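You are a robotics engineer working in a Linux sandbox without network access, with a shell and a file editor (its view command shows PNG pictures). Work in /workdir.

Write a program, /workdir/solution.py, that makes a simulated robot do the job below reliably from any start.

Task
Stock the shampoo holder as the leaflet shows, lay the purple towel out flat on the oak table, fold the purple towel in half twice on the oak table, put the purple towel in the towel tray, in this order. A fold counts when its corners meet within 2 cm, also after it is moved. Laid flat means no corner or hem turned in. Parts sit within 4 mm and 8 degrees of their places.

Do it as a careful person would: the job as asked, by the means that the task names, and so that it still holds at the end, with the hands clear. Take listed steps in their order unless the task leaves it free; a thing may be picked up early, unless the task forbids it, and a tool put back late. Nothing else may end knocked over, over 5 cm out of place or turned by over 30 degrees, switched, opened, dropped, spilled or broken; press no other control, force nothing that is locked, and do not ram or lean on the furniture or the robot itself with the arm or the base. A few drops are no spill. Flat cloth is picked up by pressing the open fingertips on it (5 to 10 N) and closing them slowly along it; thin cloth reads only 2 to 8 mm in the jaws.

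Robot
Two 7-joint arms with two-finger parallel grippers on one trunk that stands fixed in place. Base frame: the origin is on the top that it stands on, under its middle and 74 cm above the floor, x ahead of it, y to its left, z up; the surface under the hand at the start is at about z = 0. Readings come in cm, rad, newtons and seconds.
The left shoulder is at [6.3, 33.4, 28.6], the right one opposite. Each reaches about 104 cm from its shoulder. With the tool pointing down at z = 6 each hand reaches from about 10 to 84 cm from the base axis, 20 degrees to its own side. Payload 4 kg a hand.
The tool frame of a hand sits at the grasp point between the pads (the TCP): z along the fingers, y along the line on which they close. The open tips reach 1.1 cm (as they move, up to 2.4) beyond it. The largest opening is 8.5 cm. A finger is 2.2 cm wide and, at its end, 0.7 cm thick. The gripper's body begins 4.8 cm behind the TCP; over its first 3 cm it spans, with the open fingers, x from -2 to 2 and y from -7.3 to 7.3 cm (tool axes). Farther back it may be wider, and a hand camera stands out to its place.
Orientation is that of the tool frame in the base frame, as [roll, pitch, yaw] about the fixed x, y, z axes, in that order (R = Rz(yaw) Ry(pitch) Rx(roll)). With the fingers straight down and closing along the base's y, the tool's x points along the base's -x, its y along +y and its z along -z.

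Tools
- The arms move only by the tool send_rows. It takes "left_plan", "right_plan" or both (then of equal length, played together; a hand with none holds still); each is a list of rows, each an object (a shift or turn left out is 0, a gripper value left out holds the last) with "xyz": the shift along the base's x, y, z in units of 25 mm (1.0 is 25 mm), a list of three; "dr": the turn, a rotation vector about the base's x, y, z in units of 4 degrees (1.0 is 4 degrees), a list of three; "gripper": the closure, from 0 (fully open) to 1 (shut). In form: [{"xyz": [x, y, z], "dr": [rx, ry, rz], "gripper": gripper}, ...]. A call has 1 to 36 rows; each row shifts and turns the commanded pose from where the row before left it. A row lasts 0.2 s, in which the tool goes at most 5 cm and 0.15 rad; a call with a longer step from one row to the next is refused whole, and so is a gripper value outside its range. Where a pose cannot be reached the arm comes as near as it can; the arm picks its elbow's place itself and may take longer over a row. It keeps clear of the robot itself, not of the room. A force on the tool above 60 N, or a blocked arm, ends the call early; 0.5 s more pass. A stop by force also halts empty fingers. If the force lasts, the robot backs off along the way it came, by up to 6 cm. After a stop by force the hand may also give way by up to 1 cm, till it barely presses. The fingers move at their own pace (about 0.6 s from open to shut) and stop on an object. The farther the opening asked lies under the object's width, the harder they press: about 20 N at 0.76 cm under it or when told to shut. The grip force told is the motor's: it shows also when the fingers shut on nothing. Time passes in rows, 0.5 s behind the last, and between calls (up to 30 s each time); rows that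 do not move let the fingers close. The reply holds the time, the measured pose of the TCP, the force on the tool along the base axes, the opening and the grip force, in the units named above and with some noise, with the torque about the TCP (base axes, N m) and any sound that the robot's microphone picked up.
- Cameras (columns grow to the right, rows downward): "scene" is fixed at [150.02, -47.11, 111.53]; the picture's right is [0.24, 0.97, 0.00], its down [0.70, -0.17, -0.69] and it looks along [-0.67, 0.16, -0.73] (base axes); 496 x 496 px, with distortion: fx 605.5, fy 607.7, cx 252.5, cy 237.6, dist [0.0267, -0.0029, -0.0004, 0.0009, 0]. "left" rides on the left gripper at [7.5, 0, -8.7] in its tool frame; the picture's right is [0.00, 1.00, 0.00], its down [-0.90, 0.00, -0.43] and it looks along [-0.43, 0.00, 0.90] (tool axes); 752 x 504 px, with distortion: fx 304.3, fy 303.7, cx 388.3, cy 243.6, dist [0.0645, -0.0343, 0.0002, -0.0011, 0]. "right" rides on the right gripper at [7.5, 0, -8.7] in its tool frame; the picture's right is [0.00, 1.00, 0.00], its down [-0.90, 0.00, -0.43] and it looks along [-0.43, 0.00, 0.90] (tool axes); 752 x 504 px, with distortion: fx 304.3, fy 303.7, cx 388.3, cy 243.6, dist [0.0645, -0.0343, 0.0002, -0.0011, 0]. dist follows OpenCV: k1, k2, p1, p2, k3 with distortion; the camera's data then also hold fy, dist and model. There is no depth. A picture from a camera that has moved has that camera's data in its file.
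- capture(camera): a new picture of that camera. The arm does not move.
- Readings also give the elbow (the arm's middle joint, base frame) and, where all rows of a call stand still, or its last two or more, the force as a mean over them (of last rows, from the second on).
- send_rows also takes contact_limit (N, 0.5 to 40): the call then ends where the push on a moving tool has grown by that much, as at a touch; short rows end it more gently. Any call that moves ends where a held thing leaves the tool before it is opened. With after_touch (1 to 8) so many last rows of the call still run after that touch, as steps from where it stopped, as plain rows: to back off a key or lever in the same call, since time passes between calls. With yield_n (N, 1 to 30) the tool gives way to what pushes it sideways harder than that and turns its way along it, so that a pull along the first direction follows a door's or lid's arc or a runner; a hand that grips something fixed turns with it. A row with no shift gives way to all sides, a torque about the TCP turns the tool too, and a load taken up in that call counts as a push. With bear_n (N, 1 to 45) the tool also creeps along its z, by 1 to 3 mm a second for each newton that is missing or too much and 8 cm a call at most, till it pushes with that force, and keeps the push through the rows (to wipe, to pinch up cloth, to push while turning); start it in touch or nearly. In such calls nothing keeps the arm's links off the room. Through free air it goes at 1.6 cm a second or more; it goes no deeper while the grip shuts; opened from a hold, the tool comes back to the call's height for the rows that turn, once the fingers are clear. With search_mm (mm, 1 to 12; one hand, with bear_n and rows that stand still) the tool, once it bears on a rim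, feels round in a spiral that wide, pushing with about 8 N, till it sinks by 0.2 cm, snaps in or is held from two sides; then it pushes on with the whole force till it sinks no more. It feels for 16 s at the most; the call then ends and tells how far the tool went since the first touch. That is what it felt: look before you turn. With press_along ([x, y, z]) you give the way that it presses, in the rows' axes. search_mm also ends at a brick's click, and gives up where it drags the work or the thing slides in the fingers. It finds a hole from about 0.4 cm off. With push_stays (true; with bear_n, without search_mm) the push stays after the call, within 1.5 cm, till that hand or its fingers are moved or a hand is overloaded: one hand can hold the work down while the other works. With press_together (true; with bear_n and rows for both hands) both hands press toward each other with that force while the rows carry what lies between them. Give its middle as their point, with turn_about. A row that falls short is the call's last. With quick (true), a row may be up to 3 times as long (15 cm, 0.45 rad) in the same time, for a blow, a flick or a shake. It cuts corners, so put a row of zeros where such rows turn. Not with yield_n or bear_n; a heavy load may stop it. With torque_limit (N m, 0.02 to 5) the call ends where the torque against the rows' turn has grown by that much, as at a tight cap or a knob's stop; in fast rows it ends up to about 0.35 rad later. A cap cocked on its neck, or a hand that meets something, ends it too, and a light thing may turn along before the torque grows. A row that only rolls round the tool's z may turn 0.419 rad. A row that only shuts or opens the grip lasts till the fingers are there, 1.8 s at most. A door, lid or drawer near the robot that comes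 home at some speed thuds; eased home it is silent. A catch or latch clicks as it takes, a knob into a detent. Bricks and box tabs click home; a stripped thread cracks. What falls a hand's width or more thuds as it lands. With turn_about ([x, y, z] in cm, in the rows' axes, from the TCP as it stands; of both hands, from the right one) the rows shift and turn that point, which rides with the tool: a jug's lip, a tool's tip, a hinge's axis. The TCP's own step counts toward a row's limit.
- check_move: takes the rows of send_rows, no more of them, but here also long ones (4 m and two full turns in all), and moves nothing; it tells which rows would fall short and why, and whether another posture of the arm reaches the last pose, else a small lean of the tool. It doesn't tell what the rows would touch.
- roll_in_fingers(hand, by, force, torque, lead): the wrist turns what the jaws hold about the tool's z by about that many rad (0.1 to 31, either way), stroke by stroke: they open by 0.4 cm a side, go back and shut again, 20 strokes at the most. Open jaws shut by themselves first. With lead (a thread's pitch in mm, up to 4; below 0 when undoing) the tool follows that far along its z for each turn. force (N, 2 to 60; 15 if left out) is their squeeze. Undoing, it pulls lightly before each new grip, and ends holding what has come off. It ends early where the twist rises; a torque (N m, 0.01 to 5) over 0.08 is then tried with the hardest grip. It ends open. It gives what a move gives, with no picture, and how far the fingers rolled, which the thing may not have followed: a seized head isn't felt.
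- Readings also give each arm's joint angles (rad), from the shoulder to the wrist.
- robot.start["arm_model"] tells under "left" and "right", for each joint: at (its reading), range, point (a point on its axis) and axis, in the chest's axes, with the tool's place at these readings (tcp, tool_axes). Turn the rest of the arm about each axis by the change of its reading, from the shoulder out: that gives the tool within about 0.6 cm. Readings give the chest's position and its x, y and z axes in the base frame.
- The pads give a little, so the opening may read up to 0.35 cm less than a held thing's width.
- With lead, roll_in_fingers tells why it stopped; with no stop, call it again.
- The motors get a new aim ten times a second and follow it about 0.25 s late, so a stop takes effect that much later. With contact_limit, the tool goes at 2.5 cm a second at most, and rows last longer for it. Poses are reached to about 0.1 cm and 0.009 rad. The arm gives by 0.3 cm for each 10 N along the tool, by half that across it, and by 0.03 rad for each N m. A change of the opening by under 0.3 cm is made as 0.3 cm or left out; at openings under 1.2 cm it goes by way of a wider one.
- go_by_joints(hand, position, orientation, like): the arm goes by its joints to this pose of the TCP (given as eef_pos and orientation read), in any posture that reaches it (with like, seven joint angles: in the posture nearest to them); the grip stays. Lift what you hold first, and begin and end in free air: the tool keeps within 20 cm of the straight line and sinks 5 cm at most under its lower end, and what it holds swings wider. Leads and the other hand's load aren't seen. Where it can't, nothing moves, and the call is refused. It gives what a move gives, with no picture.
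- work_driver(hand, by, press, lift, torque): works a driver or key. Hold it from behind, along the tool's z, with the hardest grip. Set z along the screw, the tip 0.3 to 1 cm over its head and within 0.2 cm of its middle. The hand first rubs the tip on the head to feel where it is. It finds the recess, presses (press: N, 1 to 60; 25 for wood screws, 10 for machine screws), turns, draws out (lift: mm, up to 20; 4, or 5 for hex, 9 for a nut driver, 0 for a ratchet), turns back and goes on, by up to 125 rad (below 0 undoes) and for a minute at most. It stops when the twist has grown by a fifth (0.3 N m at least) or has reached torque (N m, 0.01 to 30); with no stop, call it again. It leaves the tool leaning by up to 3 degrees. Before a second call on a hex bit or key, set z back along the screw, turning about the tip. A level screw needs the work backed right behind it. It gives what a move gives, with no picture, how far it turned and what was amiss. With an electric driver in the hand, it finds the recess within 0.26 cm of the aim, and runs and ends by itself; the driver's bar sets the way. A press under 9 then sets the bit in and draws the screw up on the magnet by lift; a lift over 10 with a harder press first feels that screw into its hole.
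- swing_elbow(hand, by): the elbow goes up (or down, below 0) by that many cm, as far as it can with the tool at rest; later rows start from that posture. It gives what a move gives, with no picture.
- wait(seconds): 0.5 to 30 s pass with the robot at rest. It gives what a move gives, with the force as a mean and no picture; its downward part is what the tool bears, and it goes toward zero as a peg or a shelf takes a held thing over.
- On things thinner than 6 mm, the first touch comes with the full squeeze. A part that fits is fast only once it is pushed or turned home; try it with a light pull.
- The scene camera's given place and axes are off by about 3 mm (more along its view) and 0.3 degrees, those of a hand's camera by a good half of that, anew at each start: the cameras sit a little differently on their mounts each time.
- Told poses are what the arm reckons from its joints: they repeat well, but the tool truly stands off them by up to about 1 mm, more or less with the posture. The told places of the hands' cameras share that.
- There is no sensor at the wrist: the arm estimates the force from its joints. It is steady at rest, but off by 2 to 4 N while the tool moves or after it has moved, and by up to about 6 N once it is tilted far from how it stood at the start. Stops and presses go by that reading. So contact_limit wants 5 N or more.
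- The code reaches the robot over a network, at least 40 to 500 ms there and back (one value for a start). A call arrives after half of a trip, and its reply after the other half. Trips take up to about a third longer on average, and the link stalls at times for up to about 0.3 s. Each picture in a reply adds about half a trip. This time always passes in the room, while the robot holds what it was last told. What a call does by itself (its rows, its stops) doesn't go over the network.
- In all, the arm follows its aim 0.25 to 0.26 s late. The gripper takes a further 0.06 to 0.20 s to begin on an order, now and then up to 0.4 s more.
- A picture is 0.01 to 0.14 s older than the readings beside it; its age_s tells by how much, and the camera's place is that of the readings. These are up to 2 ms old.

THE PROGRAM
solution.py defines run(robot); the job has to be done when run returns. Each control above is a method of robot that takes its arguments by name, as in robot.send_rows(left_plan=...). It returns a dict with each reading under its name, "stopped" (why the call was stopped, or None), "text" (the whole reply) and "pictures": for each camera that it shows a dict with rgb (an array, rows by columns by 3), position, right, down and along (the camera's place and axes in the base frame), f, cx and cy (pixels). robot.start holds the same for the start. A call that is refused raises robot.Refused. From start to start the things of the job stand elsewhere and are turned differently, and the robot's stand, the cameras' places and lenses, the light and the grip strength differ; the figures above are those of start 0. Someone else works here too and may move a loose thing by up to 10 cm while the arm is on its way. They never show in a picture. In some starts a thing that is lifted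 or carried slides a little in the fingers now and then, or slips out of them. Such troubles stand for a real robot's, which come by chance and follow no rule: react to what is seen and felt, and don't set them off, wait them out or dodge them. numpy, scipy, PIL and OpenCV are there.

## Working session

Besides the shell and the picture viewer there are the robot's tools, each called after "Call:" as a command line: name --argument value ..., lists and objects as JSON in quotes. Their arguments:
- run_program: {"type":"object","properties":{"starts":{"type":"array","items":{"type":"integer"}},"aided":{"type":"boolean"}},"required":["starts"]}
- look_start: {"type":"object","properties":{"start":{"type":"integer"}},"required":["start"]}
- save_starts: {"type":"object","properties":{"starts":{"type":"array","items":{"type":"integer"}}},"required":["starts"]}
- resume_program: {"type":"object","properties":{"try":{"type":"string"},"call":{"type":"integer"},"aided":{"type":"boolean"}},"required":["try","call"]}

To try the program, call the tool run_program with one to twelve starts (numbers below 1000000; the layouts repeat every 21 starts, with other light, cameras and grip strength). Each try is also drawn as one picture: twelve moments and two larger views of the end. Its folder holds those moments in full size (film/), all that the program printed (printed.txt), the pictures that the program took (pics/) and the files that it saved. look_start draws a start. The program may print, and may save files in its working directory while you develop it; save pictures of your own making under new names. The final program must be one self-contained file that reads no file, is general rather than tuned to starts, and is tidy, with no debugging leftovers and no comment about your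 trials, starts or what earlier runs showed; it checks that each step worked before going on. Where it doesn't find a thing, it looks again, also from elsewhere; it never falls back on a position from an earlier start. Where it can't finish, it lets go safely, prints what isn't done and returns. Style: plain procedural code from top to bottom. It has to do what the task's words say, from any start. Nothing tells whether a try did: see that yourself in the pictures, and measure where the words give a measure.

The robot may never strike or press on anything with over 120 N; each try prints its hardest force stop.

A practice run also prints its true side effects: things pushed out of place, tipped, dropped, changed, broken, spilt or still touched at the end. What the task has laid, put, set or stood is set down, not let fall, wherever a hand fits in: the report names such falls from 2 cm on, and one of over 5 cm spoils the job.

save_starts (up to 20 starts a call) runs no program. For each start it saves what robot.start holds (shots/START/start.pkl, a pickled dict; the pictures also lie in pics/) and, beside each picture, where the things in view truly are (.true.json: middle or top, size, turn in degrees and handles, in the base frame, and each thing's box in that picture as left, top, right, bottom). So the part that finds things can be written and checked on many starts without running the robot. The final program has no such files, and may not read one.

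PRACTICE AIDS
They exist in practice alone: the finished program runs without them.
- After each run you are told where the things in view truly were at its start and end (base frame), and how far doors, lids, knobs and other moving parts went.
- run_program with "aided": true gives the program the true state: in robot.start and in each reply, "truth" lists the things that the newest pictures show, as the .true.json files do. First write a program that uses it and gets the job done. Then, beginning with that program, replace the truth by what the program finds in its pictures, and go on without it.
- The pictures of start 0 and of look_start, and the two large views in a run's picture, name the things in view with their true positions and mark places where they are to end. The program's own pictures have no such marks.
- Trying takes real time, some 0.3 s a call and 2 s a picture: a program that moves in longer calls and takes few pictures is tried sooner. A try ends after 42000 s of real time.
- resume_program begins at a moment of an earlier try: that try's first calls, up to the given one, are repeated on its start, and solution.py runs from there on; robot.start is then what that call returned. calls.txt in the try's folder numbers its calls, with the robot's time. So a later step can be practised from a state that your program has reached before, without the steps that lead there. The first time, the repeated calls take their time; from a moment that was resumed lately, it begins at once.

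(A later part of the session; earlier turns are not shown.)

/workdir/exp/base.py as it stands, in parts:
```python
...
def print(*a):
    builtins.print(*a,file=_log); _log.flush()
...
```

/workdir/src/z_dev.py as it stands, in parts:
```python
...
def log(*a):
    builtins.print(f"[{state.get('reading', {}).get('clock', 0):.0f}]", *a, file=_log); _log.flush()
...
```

```bash
cd /workdir; cat > ctab.py <<'E'
import re,glob,sys
for d in sorted(sum((glob.glob(f'runs/{a}_*') for a in sys.argv[1:]),[])):
    L=open(d+'/log.txt').read().split('\n')
    for i,l in enumerate(L):
        if 'CORNERS' in l and 'half' not in l:
            e=L[i+1].strip(); t=L[i+2].strip() if 'TRU' in L[i+2] else ''
            nx=next((x for x in L[i+2:i+6] if any(k in x for k in('TROUBLE','STROKE','END','tray ['))),'')
            print(d[5:].replace('start',''),l.split()[0],l.split()[2][:3],e.split('shots')[0].replace('support','s'),'|',t.split(' z ')[0],'|',' '.join(nx.split()[1:4])[:20])
E
python3 ctab.py 056 057 | head -110
```

```text
056_157 [594] tab EST 1.53 u   0.2   1.2   1.2  -0.1 v   0.8   0.9   0.7   0.1 s 16  | TRU 1.52 u   0.4   1.4   1.6   0.2 v   0.9   1.1   0.9   0.2 | tray [67.6, 35.55,
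056_157 [689] tra EST 2.56 u   1.0   1.5   1.1  -1.1 v   0.3   0.4  -0.0   0.1 s 29  | TRU 2.63 u   0.9   1.4   1.4  -1.2 v   0.3   0.6   0.1   0.2 | TROUBLE the corners
056_157 [1082] tab EST 0.53 u   0.7   1.1   0.8   0.7 v   0.3   0.2   0.6   0.6 s 21  | TRU 0.81 u   0.4   1.2   1.1   1.0 v   0.5   0.4   0.9   0.9 | tray [67.87, 35.73,
056_158 [571] tab EST 1.29 u   0.4   1.2   1.2   0.2 v   1.0   0.6   0.6  -0.1 s 59  | TRU 1.26 u   0.5   1.2   1.2   0.2 v   1.0   0.5   0.3  -0.2 | tray [68.01, 45.57,
056_158 [635] tab EST 1.30 u   0.6   1.4   1.3   0.3 v   1.1   0.7   0.5  -0.0 s 43  | TRU 1.26 u   0.6   1.3   1.3   0.3 v   1.1   0.6   0.4  -0.1 | tray [68.22, 45.33,
056_158 [745] tra EST 2.10 u   0.8   1.2   0.8  -0.9 v   0.4  -0.0   0.3   0.3 s 57  | TRU 2.11 u   0.7   1.2   0.8  -0.9 v   0.6   0.2   0.4   0.4 | STROKE [1.2, -0.5]
056_158 [779] tra EST 1.22 u   0.7   1.3   0.9   0.1 v   0.6   0.2   0.7   0.2 s 31  | TRU 1.20 u   0.7   1.2   0.8  -0.0 v   0.8   0.4   0.6   0.3 | 
056_159 [578] tab EST 1.58 u   0.4   1.5   0.9   0.2 v   0.2  -0.4  -0.1   0.5 s 30  | TRU 1.71 u   0.4   1.5   0.9   0.0 v   0.5  -0.0   0.2   0.8 | tray [67.8, 35.61,
056_159 [671] tra EST 2.17 u   1.4  -0.5   1.2  -0.3 v  -0.4   0.7  -0.2   0.2 s 38  | TRU 2.33 u   1.5  -0.5   1.1  -0.4 v   0.1   1.3   0.2   0.6 | TROUBLE the corners
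056_159 [1335] tab EST 1.29 u   0.3   1.5   1.2   0.8 v   0.4   0.2   0.8  -0.5 s 27  | TRU 1.20 u   0.4   1.6   1.1   0.9 v   0.8   0.5   0.9  -0.1 | tray [67.96, 35.79,
056_160 [555] tab EST 1.37 u  -0.1   0.8   1.3   0.2 v   0.1   0.1   0.1   0.4 s 13  | TRU 1.30 u  -0.1   0.8   1.2   0.2 v   0.1  -0.2   0.0   0.3 | TROUBLE not all
056_165 [590] tab EST 1.33 u   0.9   1.5   1.4   0.2 v   0.2   0.3   0.7   0.2 s 28  | TRU 1.49 u   1.0   1.6   1.4   0.2 v  -0.3   0.4   0.4  -0.0 | tray [16.86, 16.18,
056_165 [723] tra EST 2.28 u   0.9   1.2   0.9  -1.1 v   0.1   0.3   0.3   0.4 s 34  | TRU 2.48 u   0.9   1.0   0.8  -1.5 v   0.2   0.3   0.3   0.4 | TROUBLE the corners
056_165 [1113] tab EST 1.34 u   0.9   1.3   1.4   0.0 v   0.3   0.7   0.5   0.4 s 17  | TRU 1.36 u   0.7   1.4   1.5   0.1 v  -0.0   0.5   0.3   0.3 | tray [16.17, 16.78,
056_165 [1244] tra EST 1.80 u   0.7   1.1   1.1  -0.6 v   0.7   0.6   0.3   0.0 s 50  | TRU 1.89 u   0.6   1.0   0.9  -0.7 v   0.7   0.7   0.3  -0.0 | TROUBLE the corners
056_166 [427] tab EST 1.04 u   0.5   0.3   1.4   0.5 v   0.5   0.5   0.6   0.1 s 22  | TRU 1.12 u   0.4   1.4   1.4   0.6 v   0.1  -0.4   0.2  -0.2 | tray [72.88, 50.52,
056_167 [594] tab EST 1.31 u   0.1   1.1   1.0  -0.1 v  -0.1  -0.2   0.4   0.3 s 32  | TRU 1.79 u   0.2   1.3   1.0  -0.4 v  -0.0  -0.3   0.5   0.4 | tray [17.05, 15.68,
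056_167 [706] tra EST 2.26 u   1.2   1.5   1.3  -0.6 v   0.4  -0.3   0.3   0.5 s 28  | TRU 2.28 u   1.1   1.6   1.2  -0.6 v   0.4  -0.1   0.3   0.6 | TROUBLE the corners
056_167 [1353] tab EST 1.59 u   0.2   1.3   1.2   0.1 v   0.4   0.5   0.6  -0.5 s 45  | TRU 1.40 u   0.3   1.1   1.1   0.1 v   0.5   0.3   0.6  -0.4 | tray [15.73, 16.58,
056_167 [1463] tra EST 2.24 u   1.1   1.3   1.3  -0.8 v   0.8   0.6   0.8  -0.0 s 29  | TRU 2.39 u   1.0   1.4   1.3  -0.9 v   1.0   0.8   0.6   0.1 | TROUBLE the corners
056_175 [830] tab EST 1.49 u   0.1   0.8   0.8  -0.6 v   1.0   0.6   0.3   0.1 s 42  | TRU 1.80 u   0.4   0.9   1.2  -0.5 v   1.1   0.7   0.2  -0.0 | tray [16.44, 16.63,
056_176 [677] tab EST 1.38 u  -0.2   1.0   1.2   0.1 v   0.4   0.5   0.7   0.3 s 37  | TRU 1.12 u  -0.1   1.0   0.9  -0.1 v   0.6   0.7   0.8   0.5 | tray [67.8, 40.82,
056_176 [999] tab EST 1.52 u  -0.3   1.0   1.1  -0.2 v   0.4   0.7  -0.2   0.2 s 23  | TRU 2.02 u  -0.4   0.8   0.7  -0.4 v   0.7   0.7  -1.0   0.4 | tray [67.89, 40.37,
056_176 [1093] tra EST 2.69 u   0.8   1.4   0.6  -0.4 v  -0.3  -1.6   0.5   0.4 s 22  | TRU 2.62 u   0.8   0.7   1.5  -0.3 v  -0.4   0.2  -1.7   0.2 | TROUBLE the corners
056_182 [638] tab EST 1.58 u  -0.1   0.8   1.2   0.7 v   0.3   0.6  -0.6  -0.1 s 18  | TRU 1.49 u  -0.2   0.6   1.1   0.7 v  -0.0   0.4  -0.8  -0.1 | tray [16.33, 16.69,
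057_147 [529] tab EST 1.43 u   0.7   1.0   1.2  -0.2 v   0.3  -0.5   0.7   0.3 s 6  | TRU 1.50 u   0.6   0.6   1.1  -0.4 v   0.4  -0.1   0.6   0.3 | TROUBLE not all
057_147 [1144] tab EST 1.62 u   0.8   1.2   1.3   0.0 v  -0.9   0.0   0.7   0.3 s 21  | TRU 1.32 u   1.0   1.2   1.1  -0.0 v  -0.5   0.1   0.7   0.3 | STROKE [1.3, -1.5]
057_147 [1199] tab EST 1.31 u   1.0   1.3   1.3   0.1 v  -0.4   0.2   0.8   0.4 s 16  | TRU 1.30 u   1.1   1.2   1.2   0.1 v  -0.4   0.2   0.7   0.4 | tray [15.89, 16.91,
057_147 [1319] tra EST 1.74 u   1.2   1.3   1.4  -0.2 v  -0.4  -0.5   0.4  -0.1 s 21  | TRU 1.66 u   1.0   1.3   1.2  -0.3 v  -0.0  -0.3   0.4  -0.1 | STROKE [2.0, -0.5]
057_147 [1386] tra EST 1.11 u   0.2   1.3   1.3   0.3 v   0.1  -0.1   0.3  -0.3 s 13  | TRU 1.43 u  -0.1   1.2   1.2   0.3 v   0.3  -0.3   0.3  -0.2 | TROUBLE not all
057_148 [680] tab EST 1.44 u   0.3   1.3   1.1  -0.1 v  -0.5   0.1   0.6   0.2 s 9  | TRU 1.34 u   0.5   1.3   1.1   0.0 v  -0.6   0.2   0.6   0.2 | TROUBLE not all
057_148 [1074] tab EST 1.67 u   0.1   1.0   1.1  -0.3 v  -0.6   0.0   0.7   0.1 s 12  | TRU 1.70 u  -0.0   0.8   1.1  -0.3 v  -0.6   0.1   0.7   0.2 | TROUBLE not all
057_149 [541] tab EST 1.30 u   0.7   0.7   1.0  -0.2 v   0.3   0.9   0.8   0.4 s 41  | TRU 1.46 u   0.6   0.8   1.2  -0.2 v   0.1   0.8   0.6   0.2 | tray [67.91, 55.55,
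057_149 [623] tra EST 1.59 u   1.5   1.4   1.0  -0.0 v   0.6   0.4   0.3   0.2 s 45  | TRU 1.65 u   1.3   1.2   0.8  -0.3 v   0.6   0.6   0.4   0.2 | STROKE [1.5, 0.6]
057_150 [499] tab EST 1.15 u   0.7   1.3   1.1   0.2 v  -0.0   0.1   0.7   0.2 s 44  | TRU 1.20 u   0.7   1.4   1.1   0.2 v   0.1   0.3   0.7   0.3 | tray [16.32, 16.7,
057_150 [607] tra EST 1.96 u  -0.4   1.3   1.0  -0.2 v   0.9  -0.2   0.5   0.3 s 53  | TRU 2.14 u  -0.6   1.3   0.8  -0.3 v   1.1   0.2   0.5   0.6 | TROUBLE the corners
057_150 [1080] tab EST 1.52 u   0.3   0.7   1.1  -0.4 v  -0.2   0.1   0.6   0.4 s 13  | TRU 1.51 u   0.1   0.7   1.1  -0.4 v  -0.5   0.1   0.6   0.5 | TROUBLE not all
057_152 [452] tab EST 1.45 u   0.1   0.5   1.1   0.8 v  -0.5  -0.2   0.2   0.7 s 28  | TRU 1.26 u  -0.1   0.3   0.8   0.5 v  -0.4  -0.3   0.2   0.7 | tray [16.43, 16.86,
057_152 [568] tra EST 1.66 u   1.5   1.0   0.9   0.6 v  -0.5  -1.2  -0.5   0.5 s 19  | TRU 1.43 u   1.3   0.9   0.7   0.3 v  -0.4  -1.0  -0.7   0.3 | STROKE [0.2, -1.0]
057_152 [625] tra EST 0.93 u   1.5   1.2   0.9   0.6 v   0.2  -0.3  -0.1   0.2 s 35  | TRU 1.00 u   1.4   1.0   0.7   0.4 v   0.4  -0.2   0.1   0.4 | 
057_152 [1134] tab EST 1.29 u   0.6   1.3   1.1   0.3 v  -0.7  -0.0   0.5  -0.1 s 5  | TRU 1.62 u   0.3   1.3   1.1   0.1 v  -1.2  -0.1   0.2  -0.2 | TROUBLE not all
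057_153 [494] tab EST 0.68 u   0.4   0.6   0.8   0.7 v   0.4   0.2   0.7   0.0 s 12  | TRU 1.80 u   0.5   1.0   1.0   0.8 v   0.5   0.7  -1.1  -0.0 | TROUBLE not all
057_153 [857] tab EST 2.99 u  -0.7   1.0   1.0  -0.5 v   0.1   0.4   0.5  -2.1 s 12  | TRU 2.77 u  -0.7   0.9   1.0  -0.6 v   0.4   0.6   0.5  -1.7 | TROUBLE not all
057_153 [1156] tab EST 1.71 u  -0.3   1.3   1.1   0.4 v  -0.1   0.2   0.5  -1.0 s 19  | TRU 1.71 u  -0.1   1.3   1.1   0.5 v   0.3   0.4   0.5  -1.1 | tray [68.03, 40.6,
057_153 [1254] tra EST 1.59 u   0.7   1.6   1.3   0.5 v   0.4   0.5   0.6  -0.7 s 50  | TRU 1.50 u   0.8   1.7   1.4   0.7 v   0.7   0.4   0.5  -0.8 | STROKE [1.0, 1.1]
057_153 [1297] tra EST 0.95 u   0.1   1.0   0.8   0.7 v   0.1   0.3   0.4  -0.0 s 40  | TRU 0.98 u   0.2   1.2   0.9   0.8 v   0.5   0.3   0.4  -0.1 | 
057_156 [765] tab EST 1.59 u   0.9   1.5   1.4  -0.1 v  -0.6  -0.3   0.5   0.2 s 9  | TRU 1.73 u   1.0   1.6   1.3  -0.1 v  -0.8  -0.4   0.2   0.1 | TROUBLE not all
057_156 [1251] tab EST 1.60 u   0.6   0.5   1.1   0.4 v  -0.5  -0.5   0.7  -0.7 s 2  | TRU 2.33 u   0.1   1.2   1.1   0.5 v  -1.6  -0.7   0.5  -0.8 | TROUBLE not all
057_162 [605] tab EST 1.30 u   0.2   1.3   1.2  -0.0 v   0.9   0.6   0.8   0.4 s 46  | TRU 1.33 u   0.3   1.4   1.3   0.1 v   0.9   0.8   0.7   0.5 | tray [72.68, 40.42,
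057_162 [699] tra EST 2.30 u   0.5   1.3   0.8  -1.0 v   0.6   0.2   0.3   0.4 s 55  | TRU 2.30 u   0.5   1.4   0.9  -0.9 v   0.5   0.1   0.3   0.3 | STROKE [1.8, -0.3]
057_162 [733] tra EST 1.01 u   0.3   1.3   0.7   0.3 v   0.7   0.4   0.6   0.4 s 71  | TRU 1.00 u   0.5   1.4   0.9   0.4 v   0.7   0.3   0.5   0.2 | 
057_162 [1067] tab EST 1.99 u   0.8   1.3   1.1  -0.0 v  -0.0  -0.8   0.2   0.7 s 24  | TRU 2.14 u   1.1   1.1   1.6  -0.0 v   0.2   0.1  -0.6   0.7 | STROKE [1.0, -1.0]
057_162 [1106] tab EST 2.17 u   1.0   1.5   1.1  -0.1 v   0.2  -0.7   0.1   0.8 s 26  | TRU 2.20 u   1.1   1.1   1.6  -0.1 v   0.3   0.2  -0.6   0.8 | STROKE [1.1, -1.1]
057_162 [1144] tab EST 1.93 u   0.9   1.5   1.3   0.2 v   0.2  -0.6   0.4   0.8 s 23  | TRU 2.06 u   1.2   1.2   1.7   0.1 v   0.3   0.2  -0.5   0.8 | STROKE [0.9, -0.9]
057_162 [1184] tab EST 2.01 u   0.9   1.4   1.2  -0.1 v   0.1  -0.5   0.2   0.8 s 29  | TRU 2.13 u   1.1   1.1   1.7   0.0 v   0.3   0.2  -0.6   0.7 | TROUBLE the corners
057_164 [696] tab EST 1.58 u   0.7   1.4   1.3  -0.0 v  -0.6  -0.3   0.3   0.4 s 23  | TRU 1.84 u   1.0   1.6   1.3  -0.1 v  -0.7  -0.3   0.4   0.4 | STROKE [1.1, -1.4]
057_164 [746] tab EST 1.64 u   1.2   1.3   1.4   0.1 v  -0.7  -0.5   0.4   0.5 s 20  | TRU 1.79 u   1.1   1.6   1.4   0.0 v  -0.7  -0.2   0.4   0.5 | STROKE [1.5, -1.5]
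057_164 [797] tab EST 1.71 u   0.8   1.3   1.1  -0.2 v  -0.5  -0.1   0.5   0.6 s 26  | TRU 1.88 u   1.0   1.6   1.3  -0.1 v  -0.7  -0.2   0.5   0.6 | STROKE [1.4, -1.4]
057_164 [846] tab EST 1.56 u   0.8   1.4   1.6   0.0 v  -0.7  -0.2   0.4   0.5 s 21  | TRU 1.75 u   1.1   1.7   1.4   0.1 v  -0.7  -0.3   0.3   0.5 | tray [16.3, 16.86,
057_164 [953] tra EST 2.39 u   0.1   1.6   1.1  -0.4 v  -0.8  -1.1   0.4   0.2 s 26  | TRU 2.53 u  -0.1   1.6   1.0  -0.6 v  -0.6  -0.9   0.1   0.4 | STROKE [1.0, -0.5]
057_164 [1007] tra EST 1.44 u  -0.1   1.3   0.7   0.4 v   0.0   0.1   0.1   0.2 s 19  | TRU 1.97 u  -0.3   1.6   1.4   0.2 v  -0.1  -0.6   0.2   0.3 | 
057_166 [760] tab EST 1.54 u   1.3   1.6   0.6   0.4 v  -0.9  -0.3   0.5  -1.0 s 5  | TRU 1.73 u   0.5   1.7   0.6   0.4 v  -1.1  -0.3   0.4  -1.3 | TROUBLE not all
057_166 [1208] tab EST 2.18 u   0.5   1.7   0.8   0.6 v  -0.4  -0.1   0.7  -1.5 s 11  | TRU 2.61 u   0.5   1.7   0.8   0.6 v  -0.5  -0.5   0.3  -2.3 | TROUBLE not all
057_175 [669] tab EST 1.49 u   0.4   0.9   1.1  -0.2 v  -0.5  -0.5  -0.1   0.5 s 12  | TRU 1.62 u   0.6   1.3   1.2  -0.2 v  -0.6  -0.3  -0.3   0.4 | TROUBLE not all
057_175 [1238] tab EST 2.80 u   0.5   1.4   1.3  -1.4 v  -0.5   0.1   0.7   0.6 s 23  | TRU 1.80 u   0.6   1.6   1.3  -0.2 v  -0.3   0.2   0.7   0.5 | STROKE [2.5, -1.4]
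057_175 [1324] tab EST 1.51 u   0.1   1.2   1.4  -0.1 v  -0.2   0.1   0.6   0.6 s 12  | TRU 1.66 u   0.7   1.7   1.4   0.0 v  -0.3   0.3   0.7   0.7 | TROUBLE not all
057_182 [554] tab EST 2.17 u  -0.9   0.2   0.9  -0.3 v  -0.7  -0.3   0.5   0.7 s 1  | TRU 2.42 u  -1.3  -0.5   0.8  -0.6 v  -0.8  -0.4   0.4   0.6 | TROUBLE not all
057_182 [940] tab EST 1.81 u   0.1   0.4   1.0  -0.8 v  -0.5  -0.9   0.6   0.3 s 5  | TRU 2.02 u  -0.0  -0.1   0.9  -1.1 v  -0.9  -0.5   0.5   0.2 | TROUBLE not all
057_182 [1302] tab EST 2.30 u  -1.0  -0.5   1.2  -0.4 v   0.1  -0.3  -0.5  -0.5 s 14  | TRU 2.05 u  -1.3   0.8  -0.8  -0.6 v  -0.2  -0.4   0.3  -1.2 | TROUBLE not all
```

```bash
cd /workdir; ls runs/056_start157 | grep -v pkl; ls /tmp | head -40; python3 f1all.py 055 056 057 | head -75
```

```text
calls.txt
film.png
log.txt
printed.txt
solution.py
a.py
a.txt
b.txt
bash_jobs.1000
bash_tool_cdbfeaf0-4096-4d3b-9ad0-c986ce64f2ca
cf_start147_103.pkl
cf_start147_129.pkl
cf_start147_139.pkl
cf_start147_145.pkl
cf_start147_80.pkl
cf_start148_109.pkl
cf_start148_115.pkl
cf_start148_68.pkl
cf_start148_99.pkl
cf_start149_112.pkl
cf_start149_124.pkl
cf_start149_70.pkl
cf_start150_101.pkl
cf_start150_65.pkl
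cf_start150_75.pkl
cf_start150_81.pkl
cf_start150_87.pkl
cf_start150_93.pkl
cf_start151_60.pkl
cf_start151_70.pkl
cf_start152_120.pkl
cf_start152_61.pkl
cf_start152_87.pkl
cf_start153_110.pkl
cf_start153_64.pkl
cf_start155_97.pkl
cf_start156_122.pkl
cf_start156_66.pkl
cf_start163_103.pkl
cf_start163_62.pkl
cf_start163_76.pkl
e1.py
e2.py
ed.py
f1.pkl
055 23 goal u,v far u,v   0.8  -0.5   1.4   0.6 sd   0.3   1.5   0.5   1.7 | laid   0.9  -3.0   1.4  -3.0 | bottom at laid   0.4  -0.6 sd   0.5   0.6
056 23 goal u,v far u,v   1.0  -0.3   1.5   0.8 sd   0.3   0.6   0.3   0.8 | laid   1.0  -2.8   1.5  -3.1 | bottom at laid   0.3  -0.5 sd   0.7   0.7
057 24 goal u,v far u,v   0.7   0.2   1.1   0.5 sd   0.4   0.5   0.4   0.9 | laid   0.8  -2.6   1.1  -3.4 | bottom at laid   0.1  -0.4 sd   0.3   0.5
goal u v, far u v | laid goal u v, far u v | bottom@laid g f | bottom after g f | top spring g f | diag skew | z0 bottom g f top g f | z laid
055 156   1.3  -6.8   1.4  -5.9 |   0.5  -2.9   1.1  -2.7 |   1.0   0.5 |  -0.7   2.6 |  -4.6  -0.6 |   1.3 |   0.4   0.9   0.9   1.1 |   2.9   2.6
057 162   0.5  -0.8   1.3  -0.9 |   1.2  -2.8   1.3  -3.6 |  -0.4  -0.9 |  -0.2  -1.8 |   1.8   0.9 |  -0.7 |   1.1   1.1   0.4   0.3 |   2.2   1.1
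055 151   0.6  -0.2   0.9  -0.8 |   0.7  -2.9   1.2  -3.0 |   0.3   0.3 |   0.2  -0.1 |   2.9   2.1 |  -0.1 |   1.0   0.9   0.4   0.3 |   1.5   1.0
057 182   0.7   0.3   0.5  -0.7 |   0.7  -2.7   0.5  -3.6 |   0.1   0.0 |   0.0   0.1 |   3.0   3.0 |  -1.4 |   0.3   0.4   0.4   0.3 |   1.2   1.3
057 152   0.2   0.2   1.3  -0.5 |  -1.4  -2.7   1.6  -3.5 |   0.3  -0.8 |  -0.5  -0.9 |   2.4   2.1 |   0.4 |   0.3   1.4   0.7   1.2 |   3.4   2.4
057 175   0.8   0.2   1.1  -0.5 |   0.9  -2.6   1.3  -3.2 |   0.4  -0.1 |   0.2   0.1 |   3.0   2.8 |  -1.5 |   1.0   1.6   0.3   0.3 |   1.2   1.1
057 156   0.5   0.0   0.8  -0.3 |   0.7  -2.6   1.5  -3.2 |   0.1   0.0 |  -0.2   0.0 |   2.4   2.9 |   0.0 |   0.3   0.7   0.3   0.3 |   1.2   1.2
057 147  -0.1  -0.4   0.7  -0.1 |   0.1  -2.6   0.7  -3.5 |  -0.6   0.0 |  -1.1  -0.1 |   1.2   3.3 |  -0.6 |   1.3   0.4   0.6   0.3 |   3.0   1.3
056 159   1.1  -0.8   1.4  -0.1 |   1.5  -2.9   1.5  -3.2 |   0.7  -0.6 |   0.2  -0.9 |   2.3   2.2 |  -0.2 |   1.2   1.0   0.3   0.5 |   1.6   3.0
056 165   0.7   0.3   1.0  -0.1 |   0.9  -2.9   0.9  -3.0 |  -0.1   0.1 |  -0.3  -0.6 |   2.9   2.3 |  -0.2 |   0.3   0.3   0.3   0.3 |   1.2   1.4
056 160   0.8  -0.4   1.0  -0.1 |  -0.1  -2.7   1.2  -2.7 |  -0.3  -0.7 |  -0.5  -1.8 |   1.8   0.8 |  -0.6 |   0.3   0.6   1.4   1.4 |   3.5   2.9
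055 152   0.7   0.3   1.4  -0.1 |   0.9  -2.2   1.6  -2.9 |   0.0  -0.2 |  -0.1  -0.9 |   2.4   2.0 |   0.3 |   1.5   0.3   0.3   0.7 |   1.1   1.4
055 163   0.9  -0.3   1.1  -0.0 |   1.0  -3.2   0.9  -3.0 |   0.4   0.0 |  -0.6   0.1 |   2.3   3.2 |  -0.5 |   0.3   0.4   0.3   0.3 |   1.2   1.3
056 175   0.7  -1.2   1.1   0.1 |   1.0  -2.9   1.5  -3.1 |  -0.1  -0.5 |  -0.2  -0.8 |   1.4   2.4 |   0.8 |   0.4   0.3   1.5   1.9 |   2.8   3.6
055 149   0.3  -0.5   0.7   0.1 |   0.6  -3.1   0.6  -3.0 |   1.1  -0.7 |   1.2  -1.4 |   3.8   1.7 |   0.3 |   0.3   0.3   0.9   1.0 |   1.8   2.8
057 147   0.1   0.4   0.9   0.1 |   0.5  -2.7   0.9  -3.4 |   0.1  -0.4 |   0.1  -0.2 |   3.2   3.3 |  -0.3 |   0.7   1.3   0.3   0.4 |   1.2   1.5
057 164   0.6   0.2   0.5   0.2 |   0.9  -2.6   0.5  -3.4 |   0.1  -0.1 |   0.1   0.0 |   3.0   3.6 |  -0.5 |   1.3   1.3   0.3   0.3 |   1.4   1.3
055 148   0.9  -0.8   1.9   0.2 |   0.7  -3.1   2.1  -3.1 |   1.4  -0.9 |  -0.4  -0.8 |   1.9   2.5 |   0.5 |   0.3   0.3   0.6   0.7 |   2.6   2.9
057 153   0.4  -1.2   1.8   0.2 |   1.0  -2.4   1.6  -3.3 |  -0.3  -0.6 |  -0.5  -0.5 |   0.7   3.0 |  -0.7 |   1.5   1.1   0.6   0.3 |   2.0   1.3
056 175   0.7  -0.4   0.6   0.2 |   1.1  -2.7   0.9  -3.2 |  -0.3   0.2 |  -0.5   0.3 |   1.9   3.7 |   0.3 |   0.3   0.3   1.2   0.3 |   2.9   1.8
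055 163   0.4  -0.3   1.2   0.3 |   0.4  -2.9   0.9  -3.3 |   0.0  -0.2 |  -0.2  -0.2 |   2.4   3.4 |  -0.3 |   1.1   0.3   0.7   0.3 |   1.2   1.2
056 157   0.6  -0.0   2.0   0.3 |   1.2  -3.1   1.8  -3.4 |   2.2  -1.9 |   2.0  -2.9 |   5.0   0.8 |  -0.4 |   1.3   1.1   0.3   0.3 |   3.1   1.5
057 150   0.6   0.6   1.1   0.3 |   0.7  -2.3   0.8  -3.7 |   0.1  -0.6 |   0.1  -0.6 |   3.0   3.5 |  -0.0 |   1.3   0.8   0.3   0.3 |   1.4   1.2
056 165   0.6   0.6   1.4   0.3 |   1.1  -2.5   1.4  -2.9 |  -0.3  -0.2 |  -0.2  -1.4 |   2.9   1.9 |  -0.3 |   1.3   0.4   0.5   0.3 |   1.3   1.5
057 162   1.1  -0.1   1.4   0.3 |   1.7  -3.0   1.3  -3.7 |   0.7  -0.8 |   0.6  -0.7 |   3.5   3.3 |   0.2 |   0.9   0.9   0.3   0.3 |   1.6   1.2
055 154   1.3  -0.9   1.8   0.4 |   1.4  -3.3   1.4  -3.0 |   0.6  -0.6 |   0.5  -1.2 |   2.9   2.2 |   0.4 |   0.3   0.3   0.3   1.5 |   1.4   3.0
057 150   0.6  -0.1   1.5   0.4 |   0.8  -2.3   1.0  -3.7 |   0.2  -0.6 |   0.2  -0.5 |   2.4   3.5 |  -0.1 |   1.5   0.8   0.5   0.3 |   1.5   1.2
056 167   1.1  -0.0   1.3   0.4 |   1.6  -2.8   1.6  -3.0 |   0.5  -0.1 |  -0.3  -0.9 |   2.4   2.5 |  -0.1 |   0.3   0.3   0.3   0.7 |   1.8   3.0
056 166   0.9  -0.5   1.4   0.4 |   1.0  -2.4   1.3  -2.8 |   0.2   0.0 |   0.1  -0.6 |   2.0   2.6 |   0.4 |   0.7   0.3   1.2   0.3 |   3.1   1.3
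057 152   1.0   1.0   1.4   0.4 |   1.2  -2.5   1.1  -3.2 |   0.1  -0.4 |  -1.3  -0.5 |   2.2   3.1 |  -0.0 |   0.3   0.7   0.3   0.3 |   1.2   1.2
057 175   1.0  -0.0   0.9   0.5 |   1.2  -2.8   1.3  -3.4 |   0.4   0.1 |   0.3   0.6 |   3.1   4.5 |  -0.1 |   0.9   0.3   0.3   1.4 |   1.2   3.5
056 182   1.1  -1.2   1.8   0.5 |   0.7  -2.9   1.4  -3.2 |   0.4  -0.9 |  -0.1  -0.6 |   1.6   3.1 |   1.2 |   0.8   0.9   0.9   0.3 |   1.6   1.3
055 150   0.7  -0.8   1.3   0.5 |   0.8  -3.4   1.0  -3.4 |   0.4  -0.8 |   0.3  -0.4 |   2.8   3.5 |   0.8 |   0.4   1.1   0.3   0.3 |   1.5   1.3
055 152   0.7   0.3   0.9   0.5 |   1.0  -2.5   0.7  -2.4 |   0.1  -0.0 |  -0.2   0.1 |   2.6   3.0 |  -1.3 |   1.3   1.5   0.8   0.3 |   1.4   2.4
055 148   0.6   0.2   1.6   0.5 |   0.5  -3.4   2.9  -3.2 |  -0.0  -0.7 |  -0.0  -0.3 |   3.6   3.5 |   0.2 |   0.3   0.3   0.6   0.3 |   4.0   2.4
057 148   0.9   0.4   1.4   0.6 |   1.3  -2.8   1.2  -3.9 |   0.2   1.0 |   0.0   1.0 |   3.2   5.5 |  -0.4 |   0.3   0.3   0.3   0.3 |   1.6   1.5
057 149   0.2   0.5   0.8   0.6 |  -0.0  -2.6   0.9  -3.4 |  -0.1  -0.4 |  -0.8  -0.4 |   2.3   3.6 |  -0.5 |   0.3   0.3   0.9   0.5 |   3.6   1.8
056 158   0.7  -0.5   1.4   0.6 |   0.7  -2.7   1.7  -3.0 |  -0.3  -1.2 |  -0.9  -1.0 |   1.3   2.6 |   0.9 |   0.3   0.6   1.3   0.3 |   2.9   1.6
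057 156   1.0   0.5   1.2   0.6 |   1.2  -2.3   1.3  -3.3 |   0.1  -0.2 |   0.1  -1.3 |   2.9   2.6 |   0.9 |   1.1   0.5   0.3   0.3 |   1.3   1.0
057 148   0.8   0.7   1.0   0.6 |   1.1  -2.5   1.6  -3.9 |   0.1  -1.4 |   0.4  -2.4 |   3.6   2.1 |  -1.3 |   0.3   0.6   0.9   1.1 |   3.9   1.7
056 159   1.1  -0.3   1.8   0.6 |   0.9  -3.5   1.5  -3.6 |   0.5  -1.1 |   0.4  -1.0 |   3.6   3.2 |   0.5 |   0.7   0.9   0.6   0.3 |   2.5   1.2
056 176   1.2  -1.6   1.6   0.6 |   1.4  -3.0   1.6  -3.2 |   0.4  -0.5 |   0.1  -0.4 |   1.5   3.4 |   0.4 |   0.4   0.4   1.5   0.7 |   2.7   1.8
056 176   1.1  -0.5   1.5   0.6 |   1.6  -3.0   1.8  -3.1 |   0.4  -0.9 |   0.5  -1.9 |   3.0   1.9 |  -0.6 |   0.3   0.3   0.3   0.9 |   1.5   3.4
055 153   1.0  -1.5   2.4   0.7 |   1.2  -3.3   2.5  -3.0 |   1.4  -1.2 |   1.2  -1.5 |   3.0   2.2 |  -0.1 |   1.6   0.5   0.3   0.4 |   1.7   2.7
057 182   0.0   0.4   0.6   0.7 |   0.2  -2.6   1.5  -3.3 |   0.3  -0.2 |  -0.3  -0.1 |   2.8   3.9 |  -0.5 |   0.3   0.3   1.1   1.3 |   3.8   3.4
055 147   0.5  -0.1   1.5   0.7 |   0.6  -2.8   1.2  -2.9 |  -0.2  -0.1 |  -0.1  -0.0 |   2.7   3.6 |  -0.8 |   1.3   1.0   0.3   0.3 |   1.3   1.3
055 156   0.9  -0.8   1.3   0.7 |   0.6  -2.9   1.3  -2.7 |   0.0  -1.3 |  -0.1  -1.6 |   2.0   1.8 |  -0.2 |   0.3   0.3   1.5   1.4 |   3.6   2.9
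057 166   1.2   0.5   1.4   0.8 |   1.4  -2.3   1.5  -3.0 |   0.2   0.1 |  -0.5  -0.2 |   2.3   3.6 |   0.7 |   0.4   0.4   0.3   0.5 |   1.7   2.6
056 167   0.9  -0.1   1.5   0.9 |   0.7  -2.5   1.2  -3.2 |   0.4  -0.8 |  -0.4  -0.8 |   2.0   3.3 |  -0.0 |   1.2   0.5   0.7   0.3 |   3.8   1.2
055 149   1.2  -0.5   1.1   1.0 |   1.1  -3.0   2.2  -3.1 |   0.9  -0.7 |   0.8  -1.9 |   3.3   2.2 |  -0.3 |   0.3   0.3   0.5   0.9 |   2.2   3.5
055 154   1.2  -0.5   1.9   1.0 |   0.8  -3.3   1.6  -3.4 |   0.2  -0.9 |  -0.0  -0.7 |   2.7   3.6 |   0.5 |   0.3   0.3   0.3   0.3 |   1.1   1.3
056 157   0.9  -0.2   1.3   1.0 |   1.0  -3.0   0.8  -3.3 |   0.2  -0.3 |   0.1  -0.1 |   2.9   4.1 |   0.5 |   1.2   1.7   0.3   0.3 |   1.2   1.7
057 182   0.4   0.4   1.1   1.0 |   0.5  -2.6   1.1  -3.5 |   0.1  -0.9 |  -0.4  -0.8 |   2.6   3.7 |   0.1 |   0.3   0.8   0.5   0.3 |   1.2   1.4
056 182   1.0   0.2   1.5   1.1 |   1.3  -2.8   1.0  -3.4 |   0.5  -0.8 |   0.6  -0.7 |   3.6   3.7 |   0.8 |   0.3   0.3   0.3   0.3 |   1.1   1.2
055 152   0.9  -0.2   1.2   1.3 |   1.0  -2.7   0.9  -3.0 |   0.4  -0.8 |  -0.3  -0.9 |   2.1   3.4 |  -0.1 |   0.3   0.9   0.3   0.3 |   1.1   1.3
056 166   1.5   0.7   1.9   1.5 |  -0.3  -2.4   1.8  -2.4 |  -1.6  -0.6 |  -2.1  -0.1 |   1.0   3.8 |  -0.1 |   0.6   1.6   0.8   0.3 |   3.8   1.2
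055 147   0.8  -0.5   1.2   1.6 |   0.7  -3.2   1.0  -3.0 |   0.1  -0.9 |   0.1  -0.8 |   2.8   3.8 |   0.0 |   1.1   0.8   0.3   0.4 |   1.3   1.5
056 176   0.9   0.1   1.5   1.6 |  -0.2  -2.9   1.7  -3.5 |   0.4   0.9 |   0.4   1.3 |   3.4   6.4 |  -0.4 |   0.3   0.3   1.0   0.3 |   3.8   1.3
056 160   1.0  -0.3   2.0   1.7 |   1.1  -2.5   2.3  -2.8 |   0.8   0.4 |   0.7  -0.3 |   2.9   4.2 |  -0.3 |   0.3   0.3   1.2   1.6 |   3.4   3.5
055 161   0.7  -0.2   0.5   1.7 |   0.5  -3.0   1.5  -3.1 |   0.2  -1.7 |   0.2  -1.8 |   3.0   3.1 |   0.3 |   0.3   0.3   0.6   1.5 |   1.5   2.9
055 147   1.1  -0.0   0.7   1.8 |   1.2  -2.8   1.8  -2.9 |   0.1  -1.3 |   0.2  -1.3 |   3.0   3.4 |  -0.4 |   1.4   0.4   0.3   0.7 |   1.3   3.5
057 153   1.5  -0.1   1.3   1.9 |   1.6  -3.0   1.1  -3.3 |   0.2  -1.6 |  -0.1  -1.4 |   2.8   3.8 |  -0.1 |   0.3   1.3   0.3   0.8 |   1.6   1.3
055 153   1.1  -0.1   1.6   2.0 |   1.5  -3.2   1.5  -3.0 |   0.5  -1.1 |   0.1  -1.2 |   3.3   3.8 |  -0.6 |   0.3   0.3   0.3   1.3 |   1.6   1.8
056 162   1.7  -0.5   1.9   2.0 |   1.9  -2.8   1.8  -3.3 |   0.9   0.4 |   0.7  -0.2 |   3.0   5.1 |   0.8 |   1.4   0.8   0.3   0.3 |   1.6   1.5
056 162   1.6  -0.3   1.7   2.4 |   1.7  -3.1   1.6  -3.1 |   0.5  -2.0 |   0.5  -2.1 |   3.3   3.4 |   0.4 |   0.5   0.9   0.3   0.3 |   1.7   1.2
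055 161   0.8  -0.3   2.2   2.5 |   0.8  -3.0   1.5  -3.1 |   0.1   0.2 |  -0.3   0.5 |   2.5   6.1 |   0.5 |   0.3   0.3   0.4   0.6 |   1.4   2.7
057 166   0.9   0.1   1.9   2.7 |   0.4  -2.1   1.9  -2.9 |   0.4   0.1 |   0.4   0.1 |   2.6   5.7 |   0.1 |   1.4   1.3   1.4   0.3 |   3.5   1.2
056 166   1.3   1.1   1.2   2.8 |   1.7  -2.3   1.1  -2.5 |   0.1  -1.6 |  -0.0  -1.2 |   3.4   4.1 |   0.2 |   0.5   1.6   0.4   0.3 |   1.8   1.3
057 153   1.7   0.1   1.3   2.9 |   2.0  -2.7  -0.1  -3.3 |   0.6   0.2 |   0.7   0.4 |   3.5   6.6 |   2.0 |   1.0   2.3   0.5   0.6 |   1.6   1.3
055 156   0.9   2.1   1.9   3.5 |   1.3  -3.0   1.9  -2.5 |   1.1  -0.1 |   1.2  -0.1 |   6.3   6.0 |   0.5 |   0.3   1.2   1.0   1.3 |   3.1   3.5
```

```bash
cd /workdir; diff runs/056_start157/solution.py runs/057_start147/solution.py | head -230
```

```text
199c199
<     gap = np.minimum(gap, (centres[..., 2] - radii)[..., radii > 2].min(-1))
---
>     gap = np.minimum(gap, (centres[..., 2] - radii)[..., radii > 1.8].min(-1))
285,286c285,288
< def detours(hand, start, goal):
<     """Ever more roundabout lists of way poses between two poses."""
---
> def detours(hand, start, goal, low):
>     """Ever higher and more roundabout lists of way poses between two poses; to stay low, it goes round things first."""
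>     positions, rotations = path_through(hand, [start, goal])
> 
289a292,297
>     def roundabout(height, scatter):
>         middle = random.choice(positions), random.choice(rotations)
>         return [lifted(start, random.uniform(0, height), random.normal(0, 3, 2)),
>                 lifted(middle, height, random.normal(0, scatter, 2)),
>                 lifted(goal, random.uniform(0, height), random.normal(0, 3, 2))]
> 
291c299
<     for height in (10, 16, 22, 28, 34, 40, 46):
---
>     for height in range(10, 47, 2 if low else 6):
293,299c301,302
<     for _ in range(250):
<         height = random.uniform(12, 48)
<         positions, rotations = path_through(hand, [start, goal])
<         middle = (start[0] + goal[0]) / 2, rotations[len(rotations) // 2]
<         yield [lifted(start, random.uniform(0, height), random.normal(0, 3, 2)),
<                lifted(middle, height, random.normal(0, 14, 2)),
<                lifted(goal, random.uniform(0, height), random.normal(0, 3, 2))]
---
>         yield from (roundabout(height, 10) for _ in range(25 * low))
>     yield from (roundabout(random.uniform(12, 48), 14) for _ in range(400))
303c306
<     """A path that is within reach and clear of everything, or None."""
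---
>     """A path that is within reach and clear of everything, or None. A load is kept low and over the table."""
308c311
<     for ways in detours(hand, start, goal):
---
>     for ways in detours(hand, start, goal, load is not None):
311a315,316
>         if load is not None and within(world['table'], TABLE, positions).min() < min(10, within(world['table'], TABLE, ends[0]).min() - 2):
>             continue
1655c1660
< # For two and for four layers, from the lowest up: the usual shift of each in those amounts, and how firmly it is expected.
---
> # For the four layers, from the lowest up: the usual shift of each in those amounts, and how firmly it is expected.
1657,1659c1662,1664
< USUAL = {2: [(1.0, 0.3, -2.4), (0.0, 0.5, 1.0)], 4: [(0.2, 0.15, -2.6), (0.95, 0.1, -0.9), (0.95, 0.25, 0.6), (0.1, 0.1, 2.6)]}
< FIRMNESS = {2: [(1, 1, 2, 2, 2, 0.3, 0.3, 2, 2), (1, 1, 0.3, 0.2, 0.2, 0.3, 0.3, 0.2, 0.2)],
<             4: [(1, 1, 5, 10, 10, 0.3, 0.3, 10, 10)] + [(1.5, 1.5, 1, 1, 1, 0.3, 0.3, 1, 1)] * 2 + [(0.7, 0.7, 1, 1, 1, 0.3, 0.3, 1, 1)]}
---
> LAYERS = 4
> USUAL = np.pad([(0.3, 0.15, -2.6), (0.9, 0.1, -0.9), (0.95, 0.25, 0.6), (0.0, 0.1, 2.6)], ((0, 0), (0, 6)))
> FIRMNESS = [(1, 1, 5, 10, 10, 0.3, 0.3, 10, 10)] + [(1.5, 1.5, 1, 1, 1, 0.3, 0.3, 1, 1)] * 2 + [(0.7, 0.7, 1, 1, 1, 0.3, 0.3, 1, 1)]
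1763,1764d1767
<     layers = len(guess) - 2
<     changes = guess[:-2] - np.pad(USUAL[layers], ((0, 0), (0, 6)))
1766c1769
<     return np.vdot(FIRMNESS[layers], changes ** 2) + (guess[-2:] ** 2).sum() + 100 * overlap
---
>     return np.vdot(FIRMNESS, (guess[:-2] - USUAL) ** 2) + (guess[-2:] ** 2).sum() + 100 * overlap
1781c1784
< def fit_slabs(patches, layers):
---
> def fit_slabs(patches):
1786c1789
<     pool = []
---
>     pool, shifts = [], np.arange(len(SLAB_CHANGES)) < 2
1788c1791
<         guess = np.pad(USUAL[layers] + random.normal(0, 0.6, (layers, 3)) * (1, 1, 0), ((0, 2), (0, 6)))
---
>         guess = np.pad(USUAL + random.normal(0, 0.6, USUAL.shape) * shifts, ((0, 2), (0, 0)))
1790,1791c1793,1794
<     for turn in range(18 * layers):
<         index, layer = random.integers(len(pool)), turn % layers
---
>     for turn in range(18 * LAYERS):
>         index, layer = random.integers(len(pool)), turn % LAYERS
1803c1806
<     withdrawn = guess - 5 * np.eye(layers + 2)[:layers, :, None] * (np.arange(len(SLAB_CHANGES)) < 2)
---
>     withdrawn = guess - 5 * np.eye(len(guess))[:LAYERS, :, None] * shifts
1807c1810
< def measure_corners(corner, ways, layers):
---
> def measure_corners(corner, ways):
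1821c1824
<     guess, support = fit_slabs(patches, layers)
---
>     guess, support = fit_slabs(patches)
1823,1824c1826,1827
<     corners = log_corners(origin, axes, shots, corners, support)
<     if support < 15 and layers == 4:
---
>     log_corners(origin, axes, shots, corners, support)
>     if support < 15:
1836a1840
> FOLLOW = np.array([(0, 0), (0, 0), (0, 0.35), (0.75, 0.8)])  # how far each layer goes along with a stroke, along each way
1919,1921c1923,1925
<     corners = measure_corners(corner, state['ways'], 4)
<     shifts = np.stack(np.meshgrid(np.arange(-3, 1.25, 0.1), np.arange(-2.5, 2.55, 0.1)), -1).reshape(-1, 2)
<     gaps = widest_gap(corners + shifts[:, None] * np.array(V['follow4'])[:, None])
---
>     corners = measure_corners(corner, state['ways'])
>     shifts = np.stack(np.meshgrid(*[np.arange(-2.5, 2.55, 0.1)] * 2), -1).reshape(-1, 2)
>     gaps = widest_gap(corners + shifts[:, None] * FOLLOW)
1954,1955c1958
< def fold_again(outline, tries):
<     """Evens the first fold's corners at the end that is to be brought over, then makes the second fold."""
---
> def fold_again(outline):
1957,1965c1960
<     back = ways * [[-1], [1]]
<     corner = corner_of(outline, back)
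<     corners = measure_corners(corner, back, 2)
<     over = corners[1, 1] - corners[0, 1] - 0.2
<     if abs(over) > 0.7 and tries['rounds'] < 3:
<         return stroke(corner, back, np.array([0.0, -np.clip(over / V['follow2'], -3, 3)]), V['z2'])
<     if widest_gap(corners) > 2.2:
<         raise Spoiled('the corners of the first fold do not meet')
<     cost, grips, routes = plan_second_fold(corner, corner_of(outline, ways), ways[1])
---
>     cost, grips, routes = plan_second_fold(corner_of(outline, ways * [[-1], [1]]), corner_of(outline, ways), ways[1])
2020c2015
<     if before >= QUARTERED and within(world['tray'], TRAY, world['towel']) > 2 and (abs(sizes.T - FOLDED) < (6.0, 4.0)).all():
---
>     if before >= QUARTERED and within(world['tray'], TRAY, world['towel']) > 0 and (abs(box_of(outline)[1] - FOLDED) < (6.0, 4.0)).all():
2062c2057
<                 fold_again(outline, tries)
---
>                 fold_again(outline)
2064c2059
<                 if corners_meet(outline, tries, V['table'], V['table']):
---
>                 if corners_meet(outline, tries, 1.55, V['table']):
2154d2148
<     return C[:, :2] if C is not None and len(corners) == 2 and V.get('cheat') else corners
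2163,2164c2157,2158
< V = dict(shear=1.1, short1=2.9, skew=0.25, short2=5.1, v2=5.6, side2=0.4, v3=3.2, pull=9.2, at=(15.0, 3.1), rounds=120, table=1.8, final=1.75,
<          follow2=0.6, z2=0.7, follow4=(0, 0.3, 0.6, 0.65), z4=1.65,
---
> V = dict(shear=0.85, short1=3.0, skew=0.4, short2=4.95, v2=5.6, side2=0.55, v3=3.2, pull=9.2, at=(15.0, 3.1), rounds=120, table=1.75, final=1.75,
>          z4=1.65,
2166,2167c2160,2161
< LIMIT = 1350
< V['cheat'] = True
---
> 
> LIMIT = 1400
2171,2172c2165
<     if state['reading']['clock'] > LIMIT and (not a or a[0] < 0.5) or state['reading']['clock'] > LIMIT + 90: raise Timeout()
<     V['z2'] = float(dice.choice([0.5, 0.7, 0.9]))
---
>     if state['reading']['clock'] > LIMIT and (not a or a[0] < 1.0) or state['reading']['clock'] > LIMIT + 120: raise Timeout()
2175c2168
<     for z in dice.permutation([2.1, 2.35, 2.6]):
---
>     for z in dice.permutation([1.7, 1.9, 2.1, 2.1]):
2184,2185c2177,2180
<         _run1(robot); play_strokes()
<         while state['reading']['clock'] < LIMIT - 300:
---
>         _run1(robot)
>         while state['reading']['clock'] < LIMIT:
>             play_strokes()
>             if state['reading']['clock'] > LIMIT - 420: break
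```

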